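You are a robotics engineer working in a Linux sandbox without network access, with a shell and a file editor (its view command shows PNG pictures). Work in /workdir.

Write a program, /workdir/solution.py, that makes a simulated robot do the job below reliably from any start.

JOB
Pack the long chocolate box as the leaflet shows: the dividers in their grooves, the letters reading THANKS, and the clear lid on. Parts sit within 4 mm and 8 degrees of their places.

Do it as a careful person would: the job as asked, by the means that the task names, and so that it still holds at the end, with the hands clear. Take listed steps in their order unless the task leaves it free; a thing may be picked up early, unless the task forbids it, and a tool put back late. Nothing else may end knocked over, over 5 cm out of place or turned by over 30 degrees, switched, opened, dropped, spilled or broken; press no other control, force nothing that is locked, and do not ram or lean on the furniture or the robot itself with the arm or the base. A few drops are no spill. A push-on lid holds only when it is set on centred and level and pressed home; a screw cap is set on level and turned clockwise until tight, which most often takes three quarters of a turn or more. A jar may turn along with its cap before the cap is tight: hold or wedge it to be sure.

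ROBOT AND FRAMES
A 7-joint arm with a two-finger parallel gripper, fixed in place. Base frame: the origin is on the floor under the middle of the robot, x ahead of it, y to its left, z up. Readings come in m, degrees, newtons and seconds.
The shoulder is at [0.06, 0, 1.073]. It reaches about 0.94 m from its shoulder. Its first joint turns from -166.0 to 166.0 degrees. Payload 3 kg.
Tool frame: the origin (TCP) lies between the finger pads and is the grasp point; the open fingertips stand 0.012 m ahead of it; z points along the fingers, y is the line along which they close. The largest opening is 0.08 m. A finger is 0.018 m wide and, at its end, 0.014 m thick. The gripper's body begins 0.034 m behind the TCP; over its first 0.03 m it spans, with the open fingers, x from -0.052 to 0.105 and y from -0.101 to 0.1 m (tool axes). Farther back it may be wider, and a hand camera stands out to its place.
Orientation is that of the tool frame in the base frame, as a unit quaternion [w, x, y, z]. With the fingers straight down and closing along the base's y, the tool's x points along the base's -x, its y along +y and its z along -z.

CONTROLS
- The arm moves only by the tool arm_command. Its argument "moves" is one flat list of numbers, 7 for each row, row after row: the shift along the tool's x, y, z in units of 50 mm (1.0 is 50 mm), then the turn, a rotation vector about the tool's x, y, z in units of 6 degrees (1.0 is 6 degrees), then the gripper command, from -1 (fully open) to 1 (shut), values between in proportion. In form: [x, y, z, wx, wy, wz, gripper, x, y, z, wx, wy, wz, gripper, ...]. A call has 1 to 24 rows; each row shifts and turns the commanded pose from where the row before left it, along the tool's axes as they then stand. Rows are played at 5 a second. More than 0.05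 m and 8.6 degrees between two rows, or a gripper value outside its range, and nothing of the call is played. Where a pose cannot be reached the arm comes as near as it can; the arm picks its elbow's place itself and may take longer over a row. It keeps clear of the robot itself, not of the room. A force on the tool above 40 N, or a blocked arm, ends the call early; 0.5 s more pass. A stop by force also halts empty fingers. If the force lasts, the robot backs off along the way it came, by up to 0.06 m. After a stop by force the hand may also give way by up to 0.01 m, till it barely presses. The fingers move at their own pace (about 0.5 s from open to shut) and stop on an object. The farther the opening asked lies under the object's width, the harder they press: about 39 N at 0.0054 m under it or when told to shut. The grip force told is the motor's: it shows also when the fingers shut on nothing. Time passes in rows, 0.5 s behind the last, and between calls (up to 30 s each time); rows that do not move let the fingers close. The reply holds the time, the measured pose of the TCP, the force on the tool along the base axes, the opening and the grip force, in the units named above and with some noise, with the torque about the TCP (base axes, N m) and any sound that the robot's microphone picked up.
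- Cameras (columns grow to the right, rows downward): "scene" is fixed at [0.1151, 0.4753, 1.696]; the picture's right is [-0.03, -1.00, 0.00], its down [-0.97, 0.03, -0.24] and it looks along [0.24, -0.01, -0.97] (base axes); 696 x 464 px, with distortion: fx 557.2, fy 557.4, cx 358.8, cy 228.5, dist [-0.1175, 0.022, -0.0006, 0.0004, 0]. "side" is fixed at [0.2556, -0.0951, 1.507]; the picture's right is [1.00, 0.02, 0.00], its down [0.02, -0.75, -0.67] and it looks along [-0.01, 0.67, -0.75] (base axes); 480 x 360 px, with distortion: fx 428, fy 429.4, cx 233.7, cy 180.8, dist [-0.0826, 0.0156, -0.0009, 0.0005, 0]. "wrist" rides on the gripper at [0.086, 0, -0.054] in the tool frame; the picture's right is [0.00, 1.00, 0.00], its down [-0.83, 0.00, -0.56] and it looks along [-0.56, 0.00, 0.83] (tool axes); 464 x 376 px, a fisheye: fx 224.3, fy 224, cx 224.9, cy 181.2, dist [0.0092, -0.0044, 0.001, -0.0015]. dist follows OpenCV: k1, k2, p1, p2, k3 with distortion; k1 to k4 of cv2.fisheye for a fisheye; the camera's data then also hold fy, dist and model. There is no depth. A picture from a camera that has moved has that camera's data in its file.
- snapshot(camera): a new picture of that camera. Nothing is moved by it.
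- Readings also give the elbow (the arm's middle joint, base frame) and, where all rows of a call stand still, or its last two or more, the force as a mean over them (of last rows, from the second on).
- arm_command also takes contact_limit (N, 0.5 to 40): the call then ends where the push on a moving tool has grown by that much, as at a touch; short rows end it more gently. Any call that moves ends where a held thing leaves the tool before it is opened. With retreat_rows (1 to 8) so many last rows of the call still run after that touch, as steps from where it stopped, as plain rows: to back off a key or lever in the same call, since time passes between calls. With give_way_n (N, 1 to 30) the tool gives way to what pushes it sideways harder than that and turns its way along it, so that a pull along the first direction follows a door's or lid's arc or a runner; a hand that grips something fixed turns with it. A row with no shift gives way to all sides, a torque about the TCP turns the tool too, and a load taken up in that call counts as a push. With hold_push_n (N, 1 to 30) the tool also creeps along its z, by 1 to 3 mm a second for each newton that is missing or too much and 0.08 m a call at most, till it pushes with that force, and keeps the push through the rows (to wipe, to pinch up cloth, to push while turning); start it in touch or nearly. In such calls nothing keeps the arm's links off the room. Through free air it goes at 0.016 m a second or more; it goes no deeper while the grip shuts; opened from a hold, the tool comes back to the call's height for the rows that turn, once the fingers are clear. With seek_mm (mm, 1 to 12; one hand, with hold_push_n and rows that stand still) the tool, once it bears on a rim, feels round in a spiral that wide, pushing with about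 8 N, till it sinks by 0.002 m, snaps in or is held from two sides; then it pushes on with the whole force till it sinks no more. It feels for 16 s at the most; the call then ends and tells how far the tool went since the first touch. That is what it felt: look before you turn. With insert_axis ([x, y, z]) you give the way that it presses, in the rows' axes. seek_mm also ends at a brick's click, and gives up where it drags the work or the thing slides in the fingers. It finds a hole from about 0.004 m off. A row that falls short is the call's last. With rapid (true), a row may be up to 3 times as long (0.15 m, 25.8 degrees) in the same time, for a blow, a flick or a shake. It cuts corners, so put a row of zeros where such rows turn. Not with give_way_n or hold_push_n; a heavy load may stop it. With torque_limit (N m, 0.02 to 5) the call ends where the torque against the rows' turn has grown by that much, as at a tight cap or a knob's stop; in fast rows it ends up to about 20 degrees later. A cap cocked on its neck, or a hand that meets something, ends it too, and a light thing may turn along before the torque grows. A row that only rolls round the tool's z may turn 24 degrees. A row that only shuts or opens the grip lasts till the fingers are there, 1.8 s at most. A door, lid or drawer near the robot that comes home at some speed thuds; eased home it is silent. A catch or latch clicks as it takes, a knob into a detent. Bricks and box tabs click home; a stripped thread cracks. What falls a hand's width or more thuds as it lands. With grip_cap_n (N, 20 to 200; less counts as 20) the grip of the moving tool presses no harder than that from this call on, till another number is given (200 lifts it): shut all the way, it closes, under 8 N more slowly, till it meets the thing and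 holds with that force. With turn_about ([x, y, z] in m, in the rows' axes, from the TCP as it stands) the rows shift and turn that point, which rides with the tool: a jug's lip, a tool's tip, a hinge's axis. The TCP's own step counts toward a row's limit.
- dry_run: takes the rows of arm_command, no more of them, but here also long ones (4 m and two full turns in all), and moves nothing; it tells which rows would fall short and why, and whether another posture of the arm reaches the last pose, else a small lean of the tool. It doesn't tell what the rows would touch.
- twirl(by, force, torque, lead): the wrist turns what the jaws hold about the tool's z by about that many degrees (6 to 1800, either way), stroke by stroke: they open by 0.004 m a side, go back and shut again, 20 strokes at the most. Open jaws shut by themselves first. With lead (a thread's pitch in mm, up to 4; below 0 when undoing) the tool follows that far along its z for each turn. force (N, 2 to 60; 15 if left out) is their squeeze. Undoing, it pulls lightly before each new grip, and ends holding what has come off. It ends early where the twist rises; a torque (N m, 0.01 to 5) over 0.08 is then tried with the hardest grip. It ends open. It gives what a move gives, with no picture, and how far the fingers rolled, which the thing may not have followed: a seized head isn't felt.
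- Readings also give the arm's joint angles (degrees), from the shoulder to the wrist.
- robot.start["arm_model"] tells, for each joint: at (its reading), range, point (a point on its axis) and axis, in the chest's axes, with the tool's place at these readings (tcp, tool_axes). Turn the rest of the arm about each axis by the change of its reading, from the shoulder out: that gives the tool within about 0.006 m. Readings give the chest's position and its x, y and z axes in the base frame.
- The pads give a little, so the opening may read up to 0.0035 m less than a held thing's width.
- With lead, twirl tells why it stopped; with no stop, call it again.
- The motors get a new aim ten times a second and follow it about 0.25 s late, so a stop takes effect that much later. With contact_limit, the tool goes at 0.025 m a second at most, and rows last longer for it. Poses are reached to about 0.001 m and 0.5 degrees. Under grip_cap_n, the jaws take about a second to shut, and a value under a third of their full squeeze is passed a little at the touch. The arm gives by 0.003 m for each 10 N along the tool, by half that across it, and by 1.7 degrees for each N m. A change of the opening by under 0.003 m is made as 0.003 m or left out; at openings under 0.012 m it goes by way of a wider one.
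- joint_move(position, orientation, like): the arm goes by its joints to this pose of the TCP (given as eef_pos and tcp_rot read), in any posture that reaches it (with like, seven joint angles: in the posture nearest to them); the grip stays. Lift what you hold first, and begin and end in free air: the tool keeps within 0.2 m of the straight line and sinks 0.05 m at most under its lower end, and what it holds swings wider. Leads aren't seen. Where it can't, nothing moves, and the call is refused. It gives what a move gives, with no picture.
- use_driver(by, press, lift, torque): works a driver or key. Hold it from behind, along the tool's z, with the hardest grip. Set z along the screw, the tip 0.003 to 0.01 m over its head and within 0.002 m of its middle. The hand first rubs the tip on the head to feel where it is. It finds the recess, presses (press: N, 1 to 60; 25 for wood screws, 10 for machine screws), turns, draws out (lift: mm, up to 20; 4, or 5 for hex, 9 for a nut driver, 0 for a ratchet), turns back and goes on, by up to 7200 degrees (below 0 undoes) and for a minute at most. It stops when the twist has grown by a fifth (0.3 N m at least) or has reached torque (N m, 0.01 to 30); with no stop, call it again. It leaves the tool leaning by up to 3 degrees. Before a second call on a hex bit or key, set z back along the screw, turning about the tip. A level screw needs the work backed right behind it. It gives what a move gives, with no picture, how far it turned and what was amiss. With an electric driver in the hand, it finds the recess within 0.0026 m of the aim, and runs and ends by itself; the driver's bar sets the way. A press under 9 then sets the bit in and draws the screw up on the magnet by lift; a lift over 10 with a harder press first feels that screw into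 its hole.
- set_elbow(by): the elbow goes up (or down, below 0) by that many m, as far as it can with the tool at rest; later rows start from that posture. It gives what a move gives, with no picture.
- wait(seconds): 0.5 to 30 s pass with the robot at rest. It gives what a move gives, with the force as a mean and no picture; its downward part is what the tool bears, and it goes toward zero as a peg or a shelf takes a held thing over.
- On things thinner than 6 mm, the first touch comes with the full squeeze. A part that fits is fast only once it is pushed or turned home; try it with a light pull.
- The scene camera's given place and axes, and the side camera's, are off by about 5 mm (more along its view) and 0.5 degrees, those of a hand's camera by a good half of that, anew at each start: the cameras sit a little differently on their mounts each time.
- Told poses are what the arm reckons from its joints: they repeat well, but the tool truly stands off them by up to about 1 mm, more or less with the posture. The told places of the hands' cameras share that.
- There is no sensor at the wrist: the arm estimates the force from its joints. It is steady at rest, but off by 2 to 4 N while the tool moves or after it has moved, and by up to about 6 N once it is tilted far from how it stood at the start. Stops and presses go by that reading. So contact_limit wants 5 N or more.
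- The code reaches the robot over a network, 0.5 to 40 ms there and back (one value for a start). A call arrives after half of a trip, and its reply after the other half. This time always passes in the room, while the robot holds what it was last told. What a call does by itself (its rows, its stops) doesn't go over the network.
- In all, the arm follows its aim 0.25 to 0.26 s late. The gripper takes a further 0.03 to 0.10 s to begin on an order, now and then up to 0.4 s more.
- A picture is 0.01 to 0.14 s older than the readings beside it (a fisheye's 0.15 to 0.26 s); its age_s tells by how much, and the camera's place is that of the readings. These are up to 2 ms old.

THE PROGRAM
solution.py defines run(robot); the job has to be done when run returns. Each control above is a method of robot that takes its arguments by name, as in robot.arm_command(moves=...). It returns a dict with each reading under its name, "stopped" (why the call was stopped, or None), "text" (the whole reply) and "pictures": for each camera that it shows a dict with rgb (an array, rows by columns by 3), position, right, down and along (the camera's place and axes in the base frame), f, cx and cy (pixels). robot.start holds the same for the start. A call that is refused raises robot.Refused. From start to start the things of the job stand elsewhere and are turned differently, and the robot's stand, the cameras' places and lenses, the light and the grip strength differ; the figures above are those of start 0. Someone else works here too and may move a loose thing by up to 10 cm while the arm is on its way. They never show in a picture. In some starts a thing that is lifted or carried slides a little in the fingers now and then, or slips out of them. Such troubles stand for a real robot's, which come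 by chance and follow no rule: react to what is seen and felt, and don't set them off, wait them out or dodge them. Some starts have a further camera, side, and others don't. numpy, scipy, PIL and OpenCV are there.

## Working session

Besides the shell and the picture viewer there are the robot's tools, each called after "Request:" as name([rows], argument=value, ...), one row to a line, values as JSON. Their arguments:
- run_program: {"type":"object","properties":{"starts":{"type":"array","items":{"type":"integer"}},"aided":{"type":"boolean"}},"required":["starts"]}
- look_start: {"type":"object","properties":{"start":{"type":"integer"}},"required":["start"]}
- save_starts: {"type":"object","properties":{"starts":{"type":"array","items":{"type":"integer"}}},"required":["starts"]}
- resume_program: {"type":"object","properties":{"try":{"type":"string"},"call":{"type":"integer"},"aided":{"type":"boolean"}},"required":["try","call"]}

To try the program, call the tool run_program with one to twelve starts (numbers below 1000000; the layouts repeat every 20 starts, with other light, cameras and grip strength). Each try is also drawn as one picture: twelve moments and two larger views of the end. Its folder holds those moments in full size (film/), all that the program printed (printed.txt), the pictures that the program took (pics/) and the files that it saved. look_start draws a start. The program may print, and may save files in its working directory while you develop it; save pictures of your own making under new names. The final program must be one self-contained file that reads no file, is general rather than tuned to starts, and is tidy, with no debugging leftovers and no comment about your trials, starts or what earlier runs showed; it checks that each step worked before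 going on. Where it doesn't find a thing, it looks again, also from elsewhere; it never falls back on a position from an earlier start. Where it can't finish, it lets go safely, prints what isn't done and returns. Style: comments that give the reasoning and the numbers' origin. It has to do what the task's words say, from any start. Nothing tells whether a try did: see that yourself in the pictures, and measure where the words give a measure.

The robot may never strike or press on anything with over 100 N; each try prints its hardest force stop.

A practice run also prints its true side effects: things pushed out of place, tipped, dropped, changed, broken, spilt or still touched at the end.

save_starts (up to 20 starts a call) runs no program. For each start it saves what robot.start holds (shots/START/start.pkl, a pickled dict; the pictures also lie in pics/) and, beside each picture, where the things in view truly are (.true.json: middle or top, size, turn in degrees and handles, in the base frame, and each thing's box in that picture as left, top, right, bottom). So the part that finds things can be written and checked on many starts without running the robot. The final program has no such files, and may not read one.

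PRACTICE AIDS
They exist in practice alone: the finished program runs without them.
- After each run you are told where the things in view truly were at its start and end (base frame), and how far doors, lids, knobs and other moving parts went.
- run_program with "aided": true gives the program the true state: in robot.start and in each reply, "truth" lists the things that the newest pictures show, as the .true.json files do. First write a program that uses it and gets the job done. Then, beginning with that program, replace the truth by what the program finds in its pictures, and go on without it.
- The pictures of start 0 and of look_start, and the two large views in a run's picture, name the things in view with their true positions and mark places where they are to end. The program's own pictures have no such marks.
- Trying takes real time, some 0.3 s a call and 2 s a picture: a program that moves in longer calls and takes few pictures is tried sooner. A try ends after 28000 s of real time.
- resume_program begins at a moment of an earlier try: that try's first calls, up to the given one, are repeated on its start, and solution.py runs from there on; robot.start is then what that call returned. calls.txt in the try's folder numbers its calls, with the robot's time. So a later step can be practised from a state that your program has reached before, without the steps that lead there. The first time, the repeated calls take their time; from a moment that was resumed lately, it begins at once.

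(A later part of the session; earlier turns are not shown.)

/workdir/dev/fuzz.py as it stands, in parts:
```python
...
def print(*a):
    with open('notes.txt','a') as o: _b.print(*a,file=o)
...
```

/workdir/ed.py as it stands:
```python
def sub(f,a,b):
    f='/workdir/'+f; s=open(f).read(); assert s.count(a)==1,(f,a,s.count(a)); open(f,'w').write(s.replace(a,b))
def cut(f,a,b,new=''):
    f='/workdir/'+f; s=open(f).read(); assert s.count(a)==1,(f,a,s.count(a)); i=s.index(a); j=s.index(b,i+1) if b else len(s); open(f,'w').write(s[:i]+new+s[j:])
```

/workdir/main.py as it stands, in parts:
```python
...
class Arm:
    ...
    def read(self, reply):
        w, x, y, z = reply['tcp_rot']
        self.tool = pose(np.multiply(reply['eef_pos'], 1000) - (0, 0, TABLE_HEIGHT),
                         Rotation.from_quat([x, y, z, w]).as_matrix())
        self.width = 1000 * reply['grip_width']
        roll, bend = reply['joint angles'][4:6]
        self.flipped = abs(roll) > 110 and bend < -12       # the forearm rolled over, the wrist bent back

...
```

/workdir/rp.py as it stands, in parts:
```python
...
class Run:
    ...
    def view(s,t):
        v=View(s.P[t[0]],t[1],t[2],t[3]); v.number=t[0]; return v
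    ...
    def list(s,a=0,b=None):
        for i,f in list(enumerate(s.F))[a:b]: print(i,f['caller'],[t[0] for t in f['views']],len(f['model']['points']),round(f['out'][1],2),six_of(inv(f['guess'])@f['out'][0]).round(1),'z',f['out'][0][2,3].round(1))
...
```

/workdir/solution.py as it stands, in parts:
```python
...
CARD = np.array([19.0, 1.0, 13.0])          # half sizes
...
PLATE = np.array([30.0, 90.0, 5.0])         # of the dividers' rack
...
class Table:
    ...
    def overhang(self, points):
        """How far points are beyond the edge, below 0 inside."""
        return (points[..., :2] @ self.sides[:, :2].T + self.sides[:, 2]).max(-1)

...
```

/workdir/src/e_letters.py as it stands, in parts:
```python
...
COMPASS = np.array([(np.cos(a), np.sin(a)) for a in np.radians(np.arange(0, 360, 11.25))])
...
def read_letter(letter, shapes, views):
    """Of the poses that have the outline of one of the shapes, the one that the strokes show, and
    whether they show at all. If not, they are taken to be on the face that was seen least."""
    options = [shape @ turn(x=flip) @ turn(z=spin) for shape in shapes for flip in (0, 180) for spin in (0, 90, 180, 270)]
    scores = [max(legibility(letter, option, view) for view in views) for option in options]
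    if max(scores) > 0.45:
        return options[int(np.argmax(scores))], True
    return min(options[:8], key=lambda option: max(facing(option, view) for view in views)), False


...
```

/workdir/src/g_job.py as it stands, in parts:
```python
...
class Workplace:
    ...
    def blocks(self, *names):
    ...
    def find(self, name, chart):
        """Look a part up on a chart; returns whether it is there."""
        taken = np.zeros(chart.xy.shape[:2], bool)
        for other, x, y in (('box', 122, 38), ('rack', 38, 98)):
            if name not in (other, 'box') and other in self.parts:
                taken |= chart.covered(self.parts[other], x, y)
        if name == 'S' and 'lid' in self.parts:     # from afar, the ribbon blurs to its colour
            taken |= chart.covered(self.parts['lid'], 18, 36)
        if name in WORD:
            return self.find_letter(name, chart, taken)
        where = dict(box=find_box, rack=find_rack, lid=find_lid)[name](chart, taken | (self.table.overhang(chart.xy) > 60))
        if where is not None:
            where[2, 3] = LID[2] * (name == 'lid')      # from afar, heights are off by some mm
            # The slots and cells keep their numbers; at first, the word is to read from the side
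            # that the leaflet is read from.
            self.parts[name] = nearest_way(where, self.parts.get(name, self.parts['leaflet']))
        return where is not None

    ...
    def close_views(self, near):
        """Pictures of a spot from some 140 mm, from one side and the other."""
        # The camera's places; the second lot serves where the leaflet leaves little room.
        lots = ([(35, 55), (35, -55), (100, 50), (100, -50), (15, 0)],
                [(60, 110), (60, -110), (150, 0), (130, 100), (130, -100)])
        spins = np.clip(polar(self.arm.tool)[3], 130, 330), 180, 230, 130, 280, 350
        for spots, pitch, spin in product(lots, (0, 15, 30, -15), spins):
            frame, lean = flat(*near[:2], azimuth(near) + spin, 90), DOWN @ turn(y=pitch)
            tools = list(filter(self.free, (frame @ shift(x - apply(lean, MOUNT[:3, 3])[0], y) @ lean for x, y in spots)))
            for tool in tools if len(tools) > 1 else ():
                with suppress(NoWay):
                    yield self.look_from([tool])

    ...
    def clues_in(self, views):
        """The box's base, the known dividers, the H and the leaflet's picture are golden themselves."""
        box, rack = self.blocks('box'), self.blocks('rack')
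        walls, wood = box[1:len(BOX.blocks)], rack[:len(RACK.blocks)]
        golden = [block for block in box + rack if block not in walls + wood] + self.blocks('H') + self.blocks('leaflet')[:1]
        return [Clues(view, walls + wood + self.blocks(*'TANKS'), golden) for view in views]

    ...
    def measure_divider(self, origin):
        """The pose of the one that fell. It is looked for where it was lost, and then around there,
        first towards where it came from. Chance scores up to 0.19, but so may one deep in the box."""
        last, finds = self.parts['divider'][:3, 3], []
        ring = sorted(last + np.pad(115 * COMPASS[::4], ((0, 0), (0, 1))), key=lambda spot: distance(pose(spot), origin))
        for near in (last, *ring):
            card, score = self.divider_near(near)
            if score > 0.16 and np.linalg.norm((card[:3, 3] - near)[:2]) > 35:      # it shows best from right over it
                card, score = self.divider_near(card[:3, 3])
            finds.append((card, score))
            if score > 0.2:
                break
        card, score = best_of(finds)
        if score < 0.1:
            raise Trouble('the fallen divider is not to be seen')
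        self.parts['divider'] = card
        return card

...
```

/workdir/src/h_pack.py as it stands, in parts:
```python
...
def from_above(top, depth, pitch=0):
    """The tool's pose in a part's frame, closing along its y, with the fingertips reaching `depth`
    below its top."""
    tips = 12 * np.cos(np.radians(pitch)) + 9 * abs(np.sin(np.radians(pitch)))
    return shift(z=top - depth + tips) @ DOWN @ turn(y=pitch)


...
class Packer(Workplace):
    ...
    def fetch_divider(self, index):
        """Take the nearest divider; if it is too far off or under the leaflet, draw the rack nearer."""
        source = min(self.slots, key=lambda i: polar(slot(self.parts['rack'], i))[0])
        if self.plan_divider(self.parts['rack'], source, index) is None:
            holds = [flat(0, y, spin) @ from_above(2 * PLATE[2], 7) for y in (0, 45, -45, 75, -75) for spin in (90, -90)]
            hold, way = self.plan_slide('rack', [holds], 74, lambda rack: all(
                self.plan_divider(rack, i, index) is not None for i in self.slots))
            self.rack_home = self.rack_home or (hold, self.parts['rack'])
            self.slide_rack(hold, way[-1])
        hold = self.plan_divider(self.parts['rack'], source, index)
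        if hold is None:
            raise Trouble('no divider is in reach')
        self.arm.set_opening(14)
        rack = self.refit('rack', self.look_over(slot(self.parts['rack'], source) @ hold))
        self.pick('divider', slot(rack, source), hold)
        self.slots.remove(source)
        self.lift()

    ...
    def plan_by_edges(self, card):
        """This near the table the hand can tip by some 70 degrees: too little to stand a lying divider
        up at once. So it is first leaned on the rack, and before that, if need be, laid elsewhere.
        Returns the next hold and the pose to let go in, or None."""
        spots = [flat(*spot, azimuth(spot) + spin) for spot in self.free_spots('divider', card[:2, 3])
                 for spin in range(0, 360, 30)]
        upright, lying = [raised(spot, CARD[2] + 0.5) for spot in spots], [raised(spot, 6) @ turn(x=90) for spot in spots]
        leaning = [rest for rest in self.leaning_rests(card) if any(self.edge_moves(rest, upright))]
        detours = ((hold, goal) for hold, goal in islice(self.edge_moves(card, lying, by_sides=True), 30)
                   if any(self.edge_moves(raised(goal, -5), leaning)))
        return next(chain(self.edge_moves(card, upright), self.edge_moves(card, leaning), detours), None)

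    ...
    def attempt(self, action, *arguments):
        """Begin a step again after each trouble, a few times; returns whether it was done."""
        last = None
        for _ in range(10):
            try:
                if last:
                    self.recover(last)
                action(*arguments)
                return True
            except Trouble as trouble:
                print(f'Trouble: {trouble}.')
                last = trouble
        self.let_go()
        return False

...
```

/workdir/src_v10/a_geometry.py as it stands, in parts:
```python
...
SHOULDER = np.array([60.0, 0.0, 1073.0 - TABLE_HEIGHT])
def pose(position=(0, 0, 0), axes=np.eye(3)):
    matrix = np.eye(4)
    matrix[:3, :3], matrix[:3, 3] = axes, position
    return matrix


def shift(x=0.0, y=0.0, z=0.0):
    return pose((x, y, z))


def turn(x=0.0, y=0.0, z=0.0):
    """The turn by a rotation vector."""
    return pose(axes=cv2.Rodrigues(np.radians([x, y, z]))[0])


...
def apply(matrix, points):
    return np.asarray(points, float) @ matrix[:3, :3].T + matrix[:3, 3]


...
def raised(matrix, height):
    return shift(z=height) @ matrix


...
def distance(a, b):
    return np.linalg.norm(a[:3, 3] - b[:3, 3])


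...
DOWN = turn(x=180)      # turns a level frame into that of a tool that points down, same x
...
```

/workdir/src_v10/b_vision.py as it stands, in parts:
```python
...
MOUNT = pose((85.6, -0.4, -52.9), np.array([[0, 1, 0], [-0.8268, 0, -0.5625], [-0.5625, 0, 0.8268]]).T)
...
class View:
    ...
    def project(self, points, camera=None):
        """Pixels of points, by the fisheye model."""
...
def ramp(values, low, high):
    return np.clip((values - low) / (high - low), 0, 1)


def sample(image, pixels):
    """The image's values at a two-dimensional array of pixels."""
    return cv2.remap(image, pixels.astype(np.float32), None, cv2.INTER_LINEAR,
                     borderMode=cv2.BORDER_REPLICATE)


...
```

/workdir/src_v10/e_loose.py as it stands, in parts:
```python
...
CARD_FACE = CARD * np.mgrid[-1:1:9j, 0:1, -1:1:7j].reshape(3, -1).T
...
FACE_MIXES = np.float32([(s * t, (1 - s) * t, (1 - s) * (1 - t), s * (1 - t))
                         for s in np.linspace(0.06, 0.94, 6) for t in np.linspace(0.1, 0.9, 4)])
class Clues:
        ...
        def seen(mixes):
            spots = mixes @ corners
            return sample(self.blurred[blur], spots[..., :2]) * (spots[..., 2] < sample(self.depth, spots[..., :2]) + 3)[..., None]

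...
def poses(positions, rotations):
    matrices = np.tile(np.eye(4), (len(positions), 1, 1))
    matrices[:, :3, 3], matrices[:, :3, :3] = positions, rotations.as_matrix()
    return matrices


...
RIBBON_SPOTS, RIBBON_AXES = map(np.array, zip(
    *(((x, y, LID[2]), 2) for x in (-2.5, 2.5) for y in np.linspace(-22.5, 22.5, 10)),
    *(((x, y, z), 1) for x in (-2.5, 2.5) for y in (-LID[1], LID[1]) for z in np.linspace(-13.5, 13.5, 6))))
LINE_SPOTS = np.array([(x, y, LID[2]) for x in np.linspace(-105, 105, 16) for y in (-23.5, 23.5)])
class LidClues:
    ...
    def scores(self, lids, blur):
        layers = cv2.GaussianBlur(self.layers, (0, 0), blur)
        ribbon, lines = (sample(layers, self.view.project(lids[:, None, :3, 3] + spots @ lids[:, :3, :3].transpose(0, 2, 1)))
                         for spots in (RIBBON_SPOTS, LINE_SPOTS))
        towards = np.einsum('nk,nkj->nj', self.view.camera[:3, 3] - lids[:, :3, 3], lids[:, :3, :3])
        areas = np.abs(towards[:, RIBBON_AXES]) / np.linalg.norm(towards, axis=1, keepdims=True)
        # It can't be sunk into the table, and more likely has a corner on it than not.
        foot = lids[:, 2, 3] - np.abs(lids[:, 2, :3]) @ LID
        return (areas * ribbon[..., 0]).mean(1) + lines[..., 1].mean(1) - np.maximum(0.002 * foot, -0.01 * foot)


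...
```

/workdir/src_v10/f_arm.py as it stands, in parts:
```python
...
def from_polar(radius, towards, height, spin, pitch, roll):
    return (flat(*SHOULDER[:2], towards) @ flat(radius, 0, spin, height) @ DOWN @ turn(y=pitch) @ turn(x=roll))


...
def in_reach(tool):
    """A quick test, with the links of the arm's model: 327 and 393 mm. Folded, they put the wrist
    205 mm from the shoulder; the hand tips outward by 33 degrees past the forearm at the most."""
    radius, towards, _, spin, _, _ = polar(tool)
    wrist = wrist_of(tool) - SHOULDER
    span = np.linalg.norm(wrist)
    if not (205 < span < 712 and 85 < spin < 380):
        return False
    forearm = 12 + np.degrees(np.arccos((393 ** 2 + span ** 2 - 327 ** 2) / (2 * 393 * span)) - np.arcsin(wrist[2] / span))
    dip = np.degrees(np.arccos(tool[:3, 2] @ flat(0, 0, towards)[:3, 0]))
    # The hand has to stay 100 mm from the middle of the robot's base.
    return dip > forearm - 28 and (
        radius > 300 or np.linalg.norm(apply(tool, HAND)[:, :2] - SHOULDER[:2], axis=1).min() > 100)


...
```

View /workdir/v/a.png

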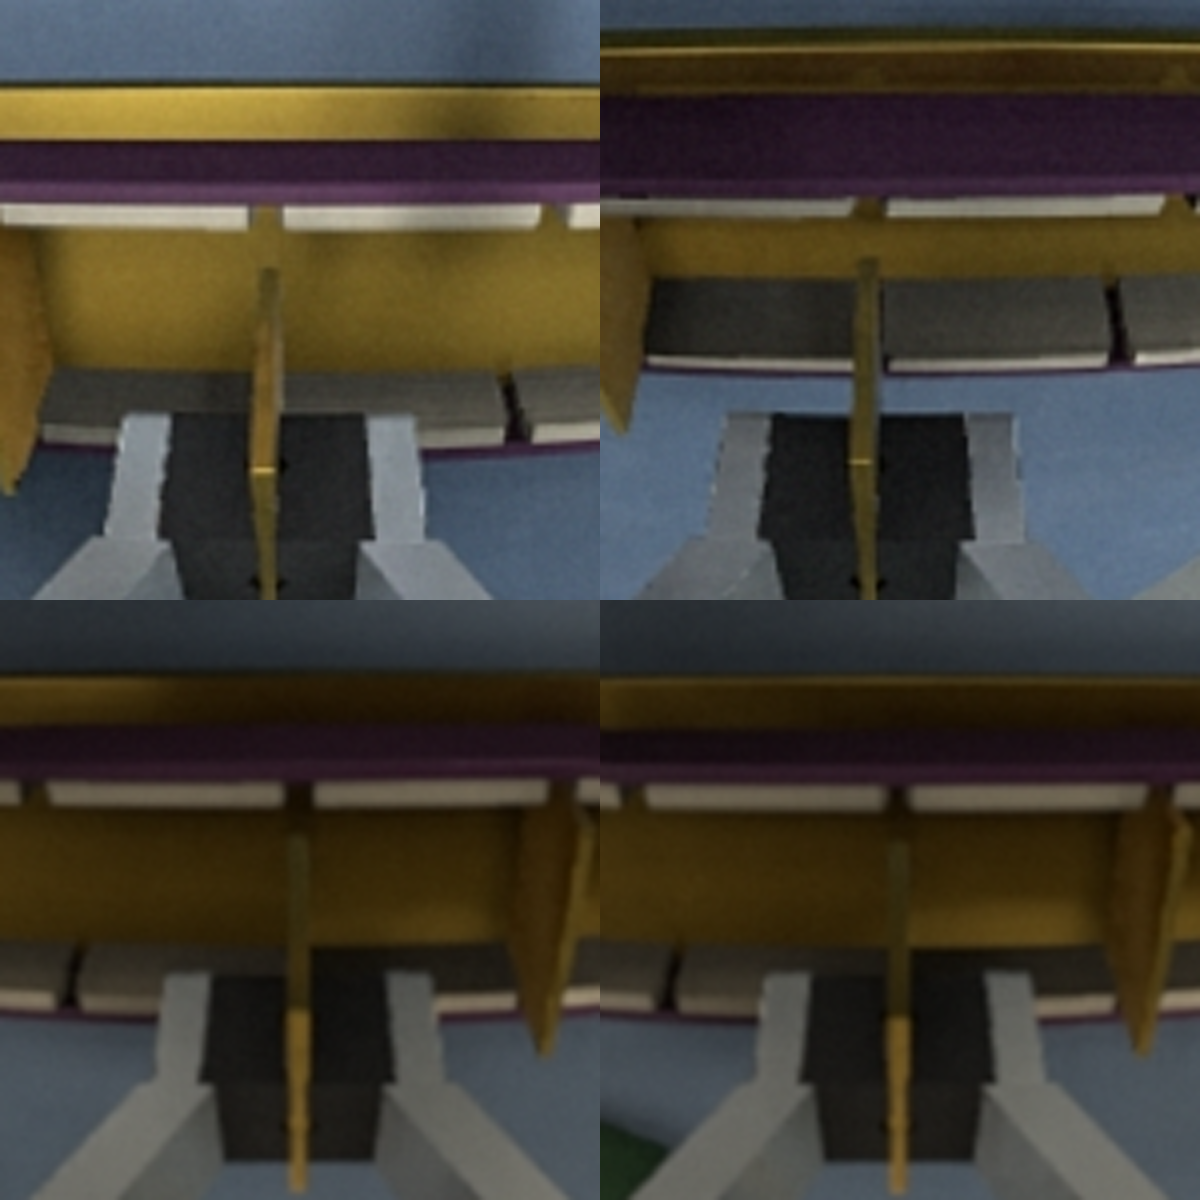

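```bash
cd /workdir && cat src/a_geometry.py; sed -n 1,17p src/b_vision.py; sed -n 110,251p src/b_vision.py
```

```text
"""Pack the chocolate box: five dividers, the letters THANKS, the clear lid.

Everything is measured with the wrist camera. A survey from above finds the parts by colour; close
up, models of their edges are fitted to the pictures. The box is measured again from right above
each place, in the same picture as the held part, so that the arm's own errors cancel.

Lengths are mm and angles degrees. Poses are 4 x 4 matrices in the base frame, with z counted from
the table top. The parts' sizes were measured on close pictures of them.
"""
import copy
from contextlib import suppress
from functools import lru_cache, partial
from itertools import chain, islice, product

import cv2
import numpy as np
from scipy import ndimage
from scipy.optimize import least_squares
from scipy.spatial import ConvexHull
from scipy.spatial.transform import Rotation


class Trouble(Exception):
    """A step did not go as planned; the message says how."""


class Slipped(Trouble):
    """The held part has left the fingers."""


class NoWay(Trouble):
    """None of the poses asked for can be got to."""


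class Missing(Trouble):
    """A part is not where it was last seen."""

    def __init__(self, name):
        super().__init__(f'the {name} is not to be seen')
        self.name = name


# ---------------------------------------------------------------------------------------- poses

TABLE_HEIGHT = 720.0    # nominal; every close fit measures the height of its part again
SHOULDER = np.array([60.0, 0.0, 1073.0 - TABLE_HEIGHT])


def pose(position=(0, 0, 0), axes=np.eye(3)):
    matrix = np.eye(4)
    matrix[:3, :3], matrix[:3, 3] = axes, position
    return matrix


def shift(x=0.0, y=0.0, z=0.0):
    return pose((x, y, z))


def turn(x=0.0, y=0.0, z=0.0):
    """The turn by a rotation vector."""
    return pose(axes=cv2.Rodrigues(np.radians([x, y, z]))[0])


def step(six):
    """The pose of a shift and a rotation vector, given as six numbers."""
    return shift(*six[:3]) @ turn(*six[3:])


def six_of(matrix):
    return np.r_[matrix[:3, 3], Rotation.from_matrix(matrix[:3, :3]).as_rotvec(degrees=True)]


def inv(matrix):
    return pose(-matrix[:3, 3] @ matrix[:3, :3], matrix[:3, :3].T)


def apply(matrix, points):
    return np.asarray(points, float) @ matrix[:3, :3].T + matrix[:3, 3]


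def flat(x, y, heading, z=0.0):
    """The pose of something that stands level."""
    return shift(x, y, z) @ turn(z=heading)


def heading_of(matrix):
    return np.degrees(np.arctan2(matrix[1, 0], matrix[0, 0]))


def tilt_of(matrix):
    return np.degrees(np.arccos(np.clip(matrix[2, 2], -1, 1)))


def levelled(matrix):
    return flat(matrix[0, 3], matrix[1, 3], heading_of(matrix), matrix[2, 3])


def raised(matrix, height):
    return shift(z=height) @ matrix


def wrap(angle):
    return (angle + 180) % 360 - 180


def distance(a, b):
    return np.linalg.norm(a[:3, 3] - b[:3, 3])


def azimuth(point):
    """The direction of a point as seen from the shoulder."""
    return np.degrees(np.arctan2(point[1] - SHOULDER[1], point[0] - SHOULDER[0]))


DOWN = turn(x=180)      # turns a level frame into that of a tool that points down, same x


class Block:
    """A cuboid, given by two corners in a frame: an obstacle, or something that hides the view."""

    def __init__(self, low, high, frame=np.eye(4)):
        low, high = np.minimum(low, high), np.maximum(low, high)
        self.frame = frame @ shift(*(low + high) / 2)
        self.half = (high - low) / 2

    def moved(self, matrix):
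        return Block(-self.half, self.half, matrix @ self.frame)

    def grown(self, margin):
        return Block(-self.half - margin, self.half + margin, self.frame)

    def gap(self, points):
        """The distance of each point from the block, below 0 inside."""
        out = np.abs(apply(inv(self.frame), points)) - self.half
        return np.linalg.norm(np.maximum(out, 0), axis=-1) + np.minimum(out.max(-1), 0)

    def hides(self, points, eye):
        """Which points are hidden from the eye; those on the visible surface are not."""
        local = inv(self.frame)
        start = apply(local, points)
        ray = apply(local, eye) - start
        ray[np.abs(ray) < 1e-9] = 1e-9
        a, b = (0.4 - self.half - start) / ray, (self.half - 0.4 - start) / ray
        enter, leave = np.minimum(a, b).max(-1), np.maximum(a, b).min(-1)
        return (leave > np.maximum(enter, 0)) & (enter < 1)

    def hit(self, eye, rays):
        """How far each ray from the eye goes till it meets the block, and across which axis."""
        start, rays = apply(inv(self.frame), eye), rays @ self.frame[:3, :3] + 1e-12
        middle, half = -start / rays, self.half / np.abs(rays)
        enter = (middle - half).max(-1)
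        return np.where((middle + half).min(-1) > np.maximum(enter, 0), enter, np.inf), (middle - half).argmax(-1)

    def surface(self, spacing):
        """Points all over the block's faces."""
        lines = [np.linspace(-h, h, int(np.ceil(2 * h / spacing)) + 1) for h in self.half]
        points = np.stack(np.meshgrid(*lines), -1).reshape(-1, 3)
        return apply(self.frame, points[(np.abs(points) > self.half - 1e-6).any(1)])


def centred(x, y, bottom, top, frame=np.eye(4)):
    """A block of half sizes x and y around the z axis."""
    return Block((-x, -y, bottom), (x, y, top), frame)


# ------------------------------------------------------------------------------------- pictures

# The wrist camera in the tool frame, as told; the true mount is a few mm off (see calibrate).
MOUNT = pose((85.6, -0.4, -52.9), np.array([[0, 1, 0], [-0.8268, 0, -0.5625], [-0.5625, 0, 0.8268]]).T)

# Colours as (log red/green, log blue/green), once the picture is balanced so that the table top
# has TABLE_RGB. Shadows and exposure leave such ratios alone.
TABLE_RGB = np.array([95.0, 115.0, 145.0])
HUES = dict(table=(-0.19, 0.23), white=(-0.02, 0.03), gold=(0.18, -0.88), wood=(0.24, -0.35),
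            plum=(0.45, 0.3), ribbon=(0.55, 0.75), T=(0.4, 0.21), H=(0.09, -0.68),
            A=(-0.3, -0.36), N=(-0.33, 0.32), K=(0.42, -0.46), S=(0.19, 0.42))
# Mixes of red, green and blue that bring out the edges between the parts' colours.
MIXES = dict(light=(0.33, 0.34, 0.33), blue=(0, 0, 1), green=(0, 1, 0), yellow=(0.4, 0.4, -0.8),
             gold=(0, 0.65, -1), warm=(0.6, 0, -0.6), violet=(0.5, -1, 0.5))


                     borderMode=cv2.BORDER_REPLICATE)


# --------------------------------------------------------------------------------- edge fitting

class Model:
    """A part's visible edges as sample points, and the blocks that it is made of."""

    def __init__(self, edges, blocks=()):
        """An edge is (from, to, samples, the direction in which the channel grows, channel). One
        that shows only as part of the outline adds the normals of its two faces."""
        rows = [(np.add(a, np.subtract(b, a) * (i + 0.5) / count), np.subtract(b, a), rising, name,
                 faces or np.zeros((2, 3)))
                for a, b, count, rising, name, *faces in edges for i in range(count)]
        self.points, self.along, self.rising, self.names, self.faces = map(np.array, zip(*rows))
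        self.along = self.along / np.linalg.norm(self.along, axis=1, keepdims=True)
        self.blocks = list(blocks)

    def at(self, where):
        return [block.moved(where) for block in self.blocks]


def outline(x, y, z, channel, sign, counts):
    """The four edges of a level rectangle; the channel grows outward for sign 1."""
    edges = []
    for s in (1, -1):
        edges += [((2 - x, s * y, z), (x - 2, s * y, z), counts[0], (0, s * sign, 0), channel),
                  ((s * x, 2 - y, z), (s * x, y - 2, z), counts[1], (s * sign, 0, 0), channel)]
    return edges


SIGNS = np.array([(x, y, z) for x in (1, -1) for y in (1, -1) for z in (1, -1)])


def body_edges(half, inset, counts, channel, middle=(0, 0, 0)):
    """The twelve edges of a cuboid, each used where it forms the outline. Seen aslant, a rounded
    edge's outline lies inside the sharp corner: by `inset`."""
    edges, unit = [], np.eye(3)
    for i, j, k in ((0, 1, 2), (1, 2, 0), (2, 0, 1)):
        for s, t in SIGNS[:4, 1:]:
            corner = (s * unit[i] + t * unit[j]) * np.subtract(half, inset) + middle
            length = 0.85 * unit[k] * half
            edges.append((corner - length, corner + length, counts[k], -s * unit[i] - t * unit[j], channel,
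                          s * unit[i], t * unit[j]))
    return edges


PROFILE_STEP = 0.25     # px between the samples across an edge


def edge_profiles(model, view, where, blocks, reach):
    """For the model's visible points: their indices, pixels, image normals, and the slope of the
    picture along each normal, out to `reach` pixels either way."""
    points = apply(where, model.points)
    beside = apply(where, model.points + 0.8 * model.rising)
    blocks = [*blocks, *model.at(where)]
    pixels = view.project(points)
    along = view.project(apply(where, model.points + 0.1 * model.along)) - pixels
    along /= np.linalg.norm(along, axis=1, keepdims=True) + 1e-12
    normals = along[:, ::-1] * (-1, 1)
    rise = ((view.project(beside) - pixels) * normals).sum(1)
    normals *= np.sign(rise)[:, None]
    facing = np.einsum('nfk,nk->nf', model.faces, apply(inv(where), view.camera[:3, 3]) - model.points)
    shows = np.where(model.faces.any((1, 2)), facing.prod(1) < 0, view.sees(beside, blocks))
    index = np.flatnonzero(shows & view.sees(points, blocks) & (np.abs(rise) > 0.1))
    offsets = np.arange(-reach - 1, reach + 1.01, PROFILE_STEP)
    values = np.zeros((len(index), len(offsets)))
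    for name in set(model.names[index]):
        mine = model.names[index] == name
        i = index[mine]
        across = pixels[i, None] + normals[i, None] * offsets[:, None]
        for aside in (-0.7, 0, 0.7):
            values[mine] += sample(view.channel(name), across + aside * along[i, None]) / 3
    slopes = ndimage.gaussian_filter1d(values, 2.4, axis=1, order=1, mode='nearest') / PROFILE_STEP
    return index, pixels[index], normals[index], slopes[:, 4:-4]


def best_draw(slopes, jacobian, sigma, reach):
    """Of many random changes of the pose, the one that lays most points on edges."""
    strength = ndimage.gaussian_filter1d(np.clip(slopes / 12, -0.3, 1), reach / 2.5, axis=1, mode='constant')
    random, best = np.random.default_rng(0), np.zeros(len(sigma))
    for spread in (1, 0.4, 0.15):
        draws = best + random.normal(size=(1000, len(sigma))) * sigma * spread
        draws[0] = best
        columns = np.clip((draws @ jacobian.T + reach) / PROFILE_STEP + 0.5, 0, slopes.shape[1] - 1)
        scores = strength[np.arange(len(slopes)), columns.astype(int)].mean(1)
        best = draws[np.argmax(scores - 0.002 * ((draws / sigma) ** 2).sum(1))]
    return best


def nearest_edges(slopes, reach):
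    """The offset of the strongest near edge in each profile, and whether there is one."""
    offsets = np.arange(slopes.shape[1]) * PROFILE_STEP - reach
    left, middle, right = slopes[:, :-2], slopes[:, 1:-1], slopes[:, 2:]
    peaks = (middle >= left) & (middle > right) & (middle > 3)
    merit = np.where(peaks, middle * np.exp(-(offsets[1:-1] / reach) ** 2), 0)
    at = np.arange(len(slopes)), merit.argmax(1)
    vertex = (left[at] - right[at]) / np.minimum(2 * (left[at] - 2 * middle[at] + right[at]), -1e-9)
    return offsets[1:-1][at[1]] + PROFILE_STEP * np.clip(vertex, -1, 1), peaks.any(1)


def fit(model, views, guess, sigma, blocks=(), reach=8):
    """Move a model from its guessed pose until its edges lie on those of the pictures.

    sigma tells how far off the guess may be, along and about the model's axes. Returns the pose
    and the share of the visible edges that were found where the model has them.
    """
    sigma, x, share = np.add(sigma, 1e-3), np.zeros(6), 0.0
    for stage, reach in enumerate((reach, 3, 2, 1.5, 1.5)):
        slopes, jacobian, by_hue = [], [], []
        for view in views:
            index, pixels, normals, profile = edge_profiles(model, view, guess @ step(x), blocks, reach)
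            nudged = [view.project(apply(guess @ step(x + nudge), model.points[index])) for nudge in 0.01 * np.eye(6)]
            slopes.append(profile)
            jacobian.append(((nudged - pixels) * normals).sum(2).T / 0.01)
            by_hue += [name not in MIXES for name in model.names[index]]
        slopes, jacobian = np.vstack(slopes), np.vstack(jacobian)
        if len(slopes) < 6:
            return guess, 0.0
        if stage == 0:
            x = best_draw(slopes, jacobian, sigma, reach)
            continue
        # Blur makes the brighter side's hue spread, by some 0.7 px: one more unknown, lest the
        # size of an outline be mistaken for its distance.
        jacobian, spread, start = np.column_stack([jacobian, by_hue]), np.r_[sigma, 0.7], np.r_[x, 0]
        offsets, found = nearest_edges(slopes, reach)
        change = np.zeros(7)
        for _ in range(6):      # least squares with Cauchy weights; an edge is good to 0.5 px
            misses = offsets - jacobian @ change
            weights = found / (1 + (3 * misses / reach) ** 2) / 0.5 ** 2
            change = np.linalg.solve(jacobian.T * weights @ jacobian + np.diag(spread ** -2),
                                     jacobian.T @ (weights * offsets) - start / spread ** 2)
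        x = x + change[:6]
        share = np.mean(found & (np.abs(misses) < 0.9))
    return guess @ step(x), share


def best_of(results):
    """Of some pairs of a pose and its score, the best."""
    return max(results, key=lambda result: result[1])
```

```bash
cd /workdir && sed -n 1,74p src/e_letters.py; sed -n 1,119p src/e_loose.py; awk 'length>120{print FILENAME": "FNR": "length}' src/*.py; python - <<'E'
import ast,re
s=open('/workdir/main.py').read(); t=ast.parse(s)
names=set()
for n in ast.walk(t):
    if isinstance(n,(ast.FunctionDef,ast.ClassDef)): names.add(n.name)
    elif isinstance(n,(ast.Import,ast.ImportFrom)): names|={a.asname or a.name for a in n.names}
    elif isinstance(n,ast.Name) and n.id.isupper(): names.add(n.id)
    elif isinstance(n,ast.Attribute) and isinstance(n.ctx,ast.Store): names.add(n.attr)
used={n.id for n in ast.walk(t) if isinstance(n,ast.Name) and isinstance(n.ctx,ast.Load)}|{n.attr for n in ast.walk(t) if isinstance(n,ast.Attribute) and isinstance(n.ctx,ast.Load)}
print(names-used)
E
```

```text
# ------------------------------------------------------------------------ measuring a letter

ROUNDING = 1.5          # of a letter's edges
PIPING = 12.4           # the height of the strokes over its middle
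COMPASS = np.array([(np.cos(a), np.sin(a)) for a in np.radians(np.arange(0, 360, 11.25))])


class Silhouette:
    """A letter's outline in one view: how far it reaches in each direction of the COMPASS, on a
    plane through its rough place that faces the camera."""

    def __init__(self, view, letter, near, blocks):
        eye = view.camera[:3, 3]
        self.view, self.depth = view, np.linalg.norm(near - eye)
        ahead = (near - eye) / self.depth
        right = np.cross(view.camera[:3, 1], ahead)
        right /= np.linalg.norm(right)
        self.frame = pose(eye, np.column_stack([right, np.cross(ahead, right), ahead]))
        line = np.arange(-50, 50.1, 0.5)
        plane = np.stack(np.meshgrid(line, line), -1)
        points = apply(self.frame, np.dstack([plane, np.full(plane.shape[:2], self.depth)]))
        seen = view.sees(points, blocks)
        mask = (sample(letter_colour(view, letter, 14), view.project(points)) > 0.5) & seen
        mask = ndimage.binary_fill_holes(ndimage.binary_opening(mask, np.ones((3, 3))))
        labels, _ = ndimage.label(ndimage.binary_opening(mask, np.ones((7, 7))))
        sizes = np.bincount(labels.ravel(), np.exp(-(plane ** 2).sum(-1) / 30 ** 2).ravel(), 2)
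        patch = labels == sizes[1:].argmax() + 1
        patch = ndimage.binary_dilation(patch, iterations=3, mask=mask)
        self.found = 450 < patch.sum() * 0.25 < 2200        # mm^2; a face has 750 to 900
        if self.found:
            reaches = plane[patch] @ COMPASS.T
            self.reach = reaches.max(0) + 0.15
            # Where something covers the letter, the patch's border is not the letter's.
            self.sure = ndimage.binary_erosion(seen, iterations=3)[patch][reaches.argmax(0)]
            self.middle = apply(self.frame, (*2 * self.reach @ COMPASS / len(COMPASS), self.depth))

    def at_height(self, z):
        eye = self.frame[:3, 3]
        return eye + (self.middle - eye) * (z - eye[2]) / (self.middle[2] - eye[2])

    def misses(self, where):
        corners = apply(inv(self.frame) @ where, SIGNS * (LETTER - ROUNDING))
        reach = ((corners[:, :2] @ COMPASS.T + ROUNDING) * self.depth / corners[:, 2:]).max(0)
        return (reach - self.reach) * self.sure


def foot_of(where):
    """The height of a letter's lowest point."""
    return apply(where, SIGNS * (LETTER - ROUNDING))[:, 2].min() - ROUNDING


def fit_silhouettes(silhouettes, guess):
    """The pose near a guess whose outlines suit best, after the cost of its misses."""
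    def misses(x):
        where = shift(*x[:3]) @ guess @ turn(*x[3:])
        # It can't be sunk into the table, and lies more likely flat than aslant.
        rest = [2 * min(foot_of(where), 0), *(0.01 * x[3:5])]
        return np.concatenate([s.misses(where) for s in silhouettes] + [rest])
    best = least_squares(misses, np.zeros(6), loss='cauchy', f_scale=0.6, max_nfev=25)
    return best.cost, shift(*best.x[:3]) @ guess @ turn(*best.x[3:])


def facing(where, view):
    """The cosine between a frame's z axis and the way to the camera."""
    towards = view.camera[:3, 3] - apply(where, (0, 0, LETTER[2]))
    return towards @ where[:3, 2] / np.linalg.norm(towards)


def legibility(letter, where, view):
    """How well the top face, at this pose, correlates with the letter's strokes."""
    face = np.stack(np.meshgrid(*[np.arange(-12, 12.1, 0.75)] * 2), -1)
    points = apply(where, np.dstack([face, np.full(face.shape[:2], PIPING)]))
    seen = view.sees(points)

# ------------------------------------------------------------------------- measuring a divider

CARD_CORNERS = CARD * np.array([(1, 0, 1), (-1, 0, 1), (-1, 0, -1), (1, 0, -1)])
# The ranges of a fallen divider's turns about its length and then its normal: it stands, lies,
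# leans with a long or a short edge down, or stands on a corner.
STANCES = (((0, 0), (0, 0)), ((90, 0), (90, 0)), ((-90, 0), (90, 0)), ((-90, 90), (90, 90)), ((0, -45), (0, 45)))
CARD_FACE = CARD * np.mgrid[-1:1:9j, 0:1, -1:1:7j].reshape(3, -1).T
# Points along the four sides and all over the face, as mixes of the corners.
RIM_MIXES = np.float32([np.roll((1 - t, t, 0, 0), side) for side in range(4) for t in np.linspace(0.08, 0.92, 6)])
FACE_MIXES = np.float32([(s * t, (1 - s) * t, (1 - s) * (1 - t), s * (1 - t))
                         for s in np.linspace(0.06, 0.94, 6) for t in np.linspace(0.1, 0.9, 4)])


class Clues:
    """What a view tells of a divider: the edges and the gold that the known blocks don't explain."""

    def __init__(self, view, plain, golden):
        self.view, self.eye, rays = view, view.camera[:3, 3], view.rays()
        self.depth, faces = np.full(rays.shape[:2], 999, np.float32), np.zeros(rays.shape[:2], np.uint8)
        for number, block in enumerate([*golden, *view.hand, *plain], 1):
            depth, face = block.hit(self.eye, rays)
            nearer = depth < self.depth
            self.depth[nearer], faces[nearer] = depth[nearer], 3 * number + face[nearer]
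        known = cv2.morphologyEx(faces, cv2.MORPH_GRADIENT, np.ones((3, 3))) > 0
        # A divider mirrors what is around it, so it may be lighter or darker than its ground. Hence
        # the thinned edges have their angles doubled, which makes both sides alike.
        logs = np.log(view.rgb + 20)
        down, right = np.gradient(cv2.GaussianBlur(logs, (0, 0), 0.8) - cv2.GaussianBlur(logs, (0, 0), 4), axis=(0, 1))
        edges = np.dstack([(down ** 2 - right ** 2).sum(-1), -2 * (down * right).sum(-1)])
        strength = np.linalg.norm(edges, axis=-1) + 1e-6
        thin = (strength / cv2.dilate(strength, np.ones((5, 5)))) ** 0.5
        edges *= (thin / np.sqrt(strength * (strength + 0.04 ** 2)) * ~known)[..., None]
        gold = 2 * ramp(-view.hue[..., 1] - np.maximum(view.hue[..., 0], 0), 0.1, 0.3) - 1
        gold[(known | (faces > 0) & (faces // 3 <= len(golden))) & (gold > 0)] = 0
        self.layers = np.dstack([edges, ~known, gold]).astype(np.float32)
        self.blurred = {}

    def scores(self, cards, blur):
        """How well the near faces of dividers at these poses suit it; about 1 for one in full view."""
        if blur not in self.blurred:
            self.blurred[blur] = cv2.GaussianBlur(self.layers, (0, 0), blur)
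        normals = cards[:, :3, 1]
        towards = self.eye - cards[:, :3, 3]
        frontal = (towards * normals).sum(1) / np.linalg.norm(towards, axis=1)
        middles = cards[:, :3, 3] + CARD[1] * np.sign(frontal)[:, None] * normals
        points = middles[:, None] + CARD_CORNERS @ cards[:, :3, :3].transpose(0, 2, 1)
        corners = np.dstack([self.view.project(points), np.linalg.norm(points - self.eye, axis=-1)]).astype(np.float32)

        def seen(mixes):
            spots = mixes @ corners
            return sample(self.blurred[blur], spots[..., :2]) * (spots[..., 2] < sample(self.depth, spots[..., :2]) + 3)[..., None]

        sides = seen(RIM_MIXES).reshape(len(cards), 4, -1, 4).mean(2)
        ways = np.roll(corners, -1, 1) - corners
        angles = 2 * np.arctan2(ways[..., 1], ways[..., 0])
        # A side without an edge counts against it. Seen edge on, its outline would suit any line.
        outline = (sides[..., 0] * np.cos(angles) + sides[..., 1] * np.sin(angles) - 0.12 * sides[..., 2]).mean(1)
        return 1.5 * outline * ramp(abs(frontal), 0.08, 0.3) + 0.5 * np.sqrt(abs(frontal)) * seen(FACE_MIXES)[..., 3].mean(1)


def poses(positions, rotations):
    matrices = np.tile(np.eye(4), (len(positions), 1, 1))
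    matrices[:, :3, 3], matrices[:, :3, :3] = positions, rotations.as_matrix()
    return matrices


class Relief:
    """The height of the known things around a spot, mm by mm."""

    def __init__(self, blocks, near):
        self.origin = near[:2] - 150
        grid = np.mgrid[0:300, 0:300, 0:1].reshape(3, 300, 300).transpose(1, 2, 0) + (*self.origin, 0)
        self.heights = np.zeros((300, 300))
        for block in blocks:        # a card may touch a wall without being on top of it
            middle = block.frame[2, 3]
            self.heights = np.maximum(self.heights, (block.gap(grid + (0, 0, middle)) < -0.5) * (middle + block.half[2]))

    def clearances(self, cards):
        """How high the points of each divider's face are over what lies under them."""
        points = cards[:, None, :3, 3] + CARD_FACE @ cards[:, :3, :3].transpose(0, 2, 1)
        cells = np.clip(points[..., :2] - self.origin + 0.5, 0, 299).astype(int)
        return points[..., 2] - np.abs(cards[:, 2, 1:2]) * CARD[1] - self.heights[cells[..., 0], cells[..., 1]]

    def settle(self, finds):
        """Leave out the dividers that stick in something or float higher than the board, whose place
        isn't known. One that is about on what lies under it is put right on it."""
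        for card, score in finds:
            heights = self.clearances(card[None])
            if np.mean(heights < -2.5) < 0.1 and heights.min() < BOARD + 2.5:
                miss = min(heights.min(), heights.min() - BOARD, key=abs)
                yield raised(card, -miss * (abs(miss) < 2.5)), score


def loose_guesses(near, relief):
    """Lots of chance ways to stand, lie or lean within 80 mm of a spot, each with its freedom along and
    about the card's axes. One that stands or lies stays so."""
    random, count = np.random.default_rng(0), 30000
    for stance, freedom in 2 * list(zip(STANCES, [(1, 1, 0.15, 0, 0, 1), (1, 0.15, 1, 0, 1, 0), *3 * [np.ones(6)]])):
        angles = random.uniform((0, *stance[0]), (180, *stance[1]), (count, 3))
        cards = poses(np.zeros((count, 3)), Rotation.from_euler('ZXY', angles, degrees=True))
        cards[:, :2, 3] = near[:2] + random.uniform(-80, 80, (count, 2))
        cards[:, 2, 3] = random.choice((0, 0, 0, BOARD), count) - relief.clearances(cards).min(1)
        yield cards, freedom


def seat_guesses(place):
    """Like loose_guesses: seated in a groove or a slot, and stuck in it with a corner on the rim."""
    yield place[None], (0.3, 0.5, 0.15, 0.3, 0, 0.3)
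    yield np.array([place @ shift(x, 0, z) @ turn(y=angle) for x, z, angle in product(
        (-4, -2, 0, 2, 4), range(4, 16, 2), range(-90, 90, 6))]), (1, 0.5, 1, 0.3, 1, 0.3)


def floor_guesses(box):
    """Like loose_guesses: flat in the box."""
    yield np.array([box @ flat(x, y, heading, FLOOR + CARD[1]) @ turn(x=90) for x, y, heading in product(
        range(-86, 87), range(-3, 4), range(-12, 13, 3))]), (0.5, 0, 0.5, 0, 0.5, 0)


src/e_letters.py: 86: 122
src/e_loose.py: 52: 131
src/e_loose.py: 59: 125
src/e_loose.py: 77: 121
src/e_loose.py: 156: 125
src/f_arm.py: 33: 123
src/g_job.py: 175: 123
src/g_job.py: 256: 122
src/g_job.py: 287: 125
src/g_job.py: 315: 121
src/h_pack.py: 346: 121
src/h_pack.py: 443: 122
{'run', '__missing__'}
```

```bash
cd /workdir && grep -n "likeness(view, '\|HUES\[" src/*.py | cut -c1-140; cat > t.py <<'E'
from ed import *
sub('src/b_vision.py','''HUES = dict(table=(-0.19, 0.23), white=(-0.02, 0.03), gold=(0.18, -0.88), wood=(0.24, -0.35),
            plum=(0.45, 0.3), ribbon=(0.55, 0.75), T=(0.4, 0.21), H=(0.09, -0.68),
''','''HUES = dict(table=(-0.19, 0.23), white=(-0.02, 0.03), T=(0.4, 0.21), H=(0.09, -0.68),
''')
sub('src/e_letters.py','''    options = [shape @ turn(x=flip) @ turn(z=spin) for shape in shapes for flip in (0, 180) for spin in (0, 90, 180, 270)]''',
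'''    options = [shape @ turn(x=flip) @ turn(z=spin)
               for shape, flip, spin in product(shapes, (0, 180), range(0, 360, 90))]''')
f='src/e_loose.py'
sub(f,'''            return sample(self.blurred[blur], spots[..., :2]) * (spots[..., 2] < sample(self.depth, spots[..., :2]) + 3)[..., None]''',
'''            in_front = spots[..., 2] < sample(self.depth, spots[..., :2]) + 3
            return sample(self.blurred[blur], spots[..., :2]) * in_front[..., None]''')
sub(f,'''        outline = (sides[..., 0] * np.cos(angles) + sides[..., 1] * np.sin(angles) - 0.12 * sides[..., 2]).mean(1)
        return 1.5 * outline * ramp(abs(frontal), 0.08, 0.3) + 0.5 * np.sqrt(abs(frontal)) * seen(FACE_MIXES)[..., 3].mean(1)''',
'''        rim = (sides[..., 0] * np.cos(angles) + sides[..., 1] * np.sin(angles) - 0.12 * sides[..., 2]).mean(1)
        gold = seen(FACE_MIXES)[..., 3].mean(1)
        return 1.5 * rim * ramp(abs(frontal), 0.08, 0.3) + 0.5 * np.sqrt(abs(frontal)) * gold''')
sub(f,'''        ribbon, lines = (sample(layers, self.view.project(lids[:, None, :3, 3] + spots @ lids[:, :3, :3].transpose(0, 2, 1)))
                         for spots in (RIBBON_SPOTS, LINE_SPOTS))''','''        ribbon, lines = (sample(layers, self.view.project(apply_each(lids, spots)))
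                         for spots in (RIBBON_SPOTS, LINE_SPOTS))''')
sub(f,"cards[:, None, :3, 3] + CARD_FACE @ cards[:, :3, :3].transpose(0, 2, 1)","apply_each(cards, CARD_FACE)")
cut(f,"def poses(positions, rotations):","class Relief:","")
sub('src/a_geometry.py','''def flat(x, y, heading, z=0.0):''','''def poses(positions, rotations):
    matrices = np.tile(np.eye(4), (len(positions), 1, 1))
    matrices[:, :3, 3], matrices[:, :3, :3] = positions, rotations.as_matrix()
    return matrices


def apply_each(matrices, points):
    return matrices[:, None, :3, 3] + points @ matrices[:, :3, :3].transpose(0, 2, 1)


def flat(x, y, heading, z=0.0):''')
sub('src/f_arm.py','''    forearm = 12 + np.degrees(np.arccos((393 ** 2 + span ** 2 - 327 ** 2) / (2 * 393 * span)) - np.arcsin(wrist[2] / span))''',
'''    bend = np.arccos((393 ** 2 + span ** 2 - 327 ** 2) / (2 * 393 * span))
    forearm = 12 + np.degrees(bend - np.arcsin(wrist[2] / span))''')
sub('src/f_arm.py',"    return (flat(*SHOULDER[:2], towards) @ flat(radius, 0, spin, height) @ DOWN @ turn(y=pitch) @ turn(x=roll))","    return flat(*SHOULDER[:2], towards) @ flat(radius, 0, spin, height) @ DOWN @ turn(y=pitch) @ turn(x=roll)")
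f='src/g_job.py'
sub(f,'''        where = dict(box=find_box, rack=find_rack, lid=find_lid)[name](chart, taken | (self.table.overhang(chart.xy) > 60))''',
'''        finder = dict(box=find_box, rack=find_rack, lid=find_lid)[name]
        where = finder(chart, taken | (self.table.overhang(chart.xy) > 60))''')
sub(f,'''            tools = list(filter(self.free, (frame @ shift(x - apply(lean, MOUNT[:3, 3])[0], y) @ lean for x, y in spots)))''',
'''            ahead = apply(lean, MOUNT[:3, 3])[0]
            tools = list(filter(self.free, (frame @ shift(x - ahead, y) @ lean for x, y in spots)))''')
sub(f,'''        golden = [block for block in box + rack if block not in walls + wood] + self.blocks('H') + self.blocks('leaflet')[:1]''',
'''        golden = [block for block in box + rack if block not in walls + wood]
        golden += self.blocks('H') + self.blocks('leaflet')[:1]''')
sub(f,'''        ring = sorted(last + np.pad(115 * COMPASS[::4], ((0, 0), (0, 1))), key=lambda spot: distance(pose(spot), origin))
        for near in (last, *ring):''','''        ring = last + np.pad(115 * COMPASS[::4], ((0, 0), (0, 1)))
        for near in (last, *sorted(ring, key=lambda spot: distance(pose(spot), origin))):''')
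f='src/h_pack.py'
sub(f,'''            holds = [flat(0, y, spin) @ from_above(2 * PLATE[2], 7) for y in (0, 45, -45, 75, -75) for spin in (90, -90)]''',
'''            holds = [flat(0, y, spin) @ from_above(2 * PLATE[2], 7)
                     for y, spin in product((0, 45, -45, 75, -75), (90, -90))]''')
sub(f,'''        upright, lying = [raised(spot, CARD[2] + 0.5) for spot in spots], [raised(spot, 6) @ turn(x=90) for spot in spots]''',
'''        upright = [raised(spot, CARD[2] + 0.5) for spot in spots]
        lying = [raised(spot, 6) @ turn(x=90) for spot in spots]''')
sub(f,'''            except Trouble as trouble:
                print(f'Trouble''','''            except (Trouble, ValueError, cv2.error) as trouble:     # the latter two: a fit with nothing to fit
                print(f'Trouble''')
E
python t.py; python build.py; awk 'length>120{print FILENAME": "FNR": "length}' solution.py; python -c "import solution"; wc solution.py; rm -rf src_v10; cp -r src src_v10; df -h /workdir | tail -1
```

```text
src/b_vision.py:87:                ways = [np.subtract(HUES[name], HUES[ground]) for ground in ('table', 'white')]
src/b_vision.py:88:                offset = self.hue - HUES[name]
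src/d_survey.py:16:    return np.exp(-0.5 * ((view.hue - np.float32(HUES[name])) ** 2).sum(-1) / width ** 2)
src/d_survey.py:20:    return ramp(likeness(view, 'white', 0.12), 0.1, 0.5) * ramp(view.channel('light'), 100, 140)
src/d_survey.py:24:    return ramp(likeness(view, 'table', 0.08), 0.2, 0.6) * ramp(view.channel('light'), 30, 50)
solution.py: 968: 121
  2355  15468 121101 solution.py
/dev/vda        252G  4.9G   77G   6% /
```

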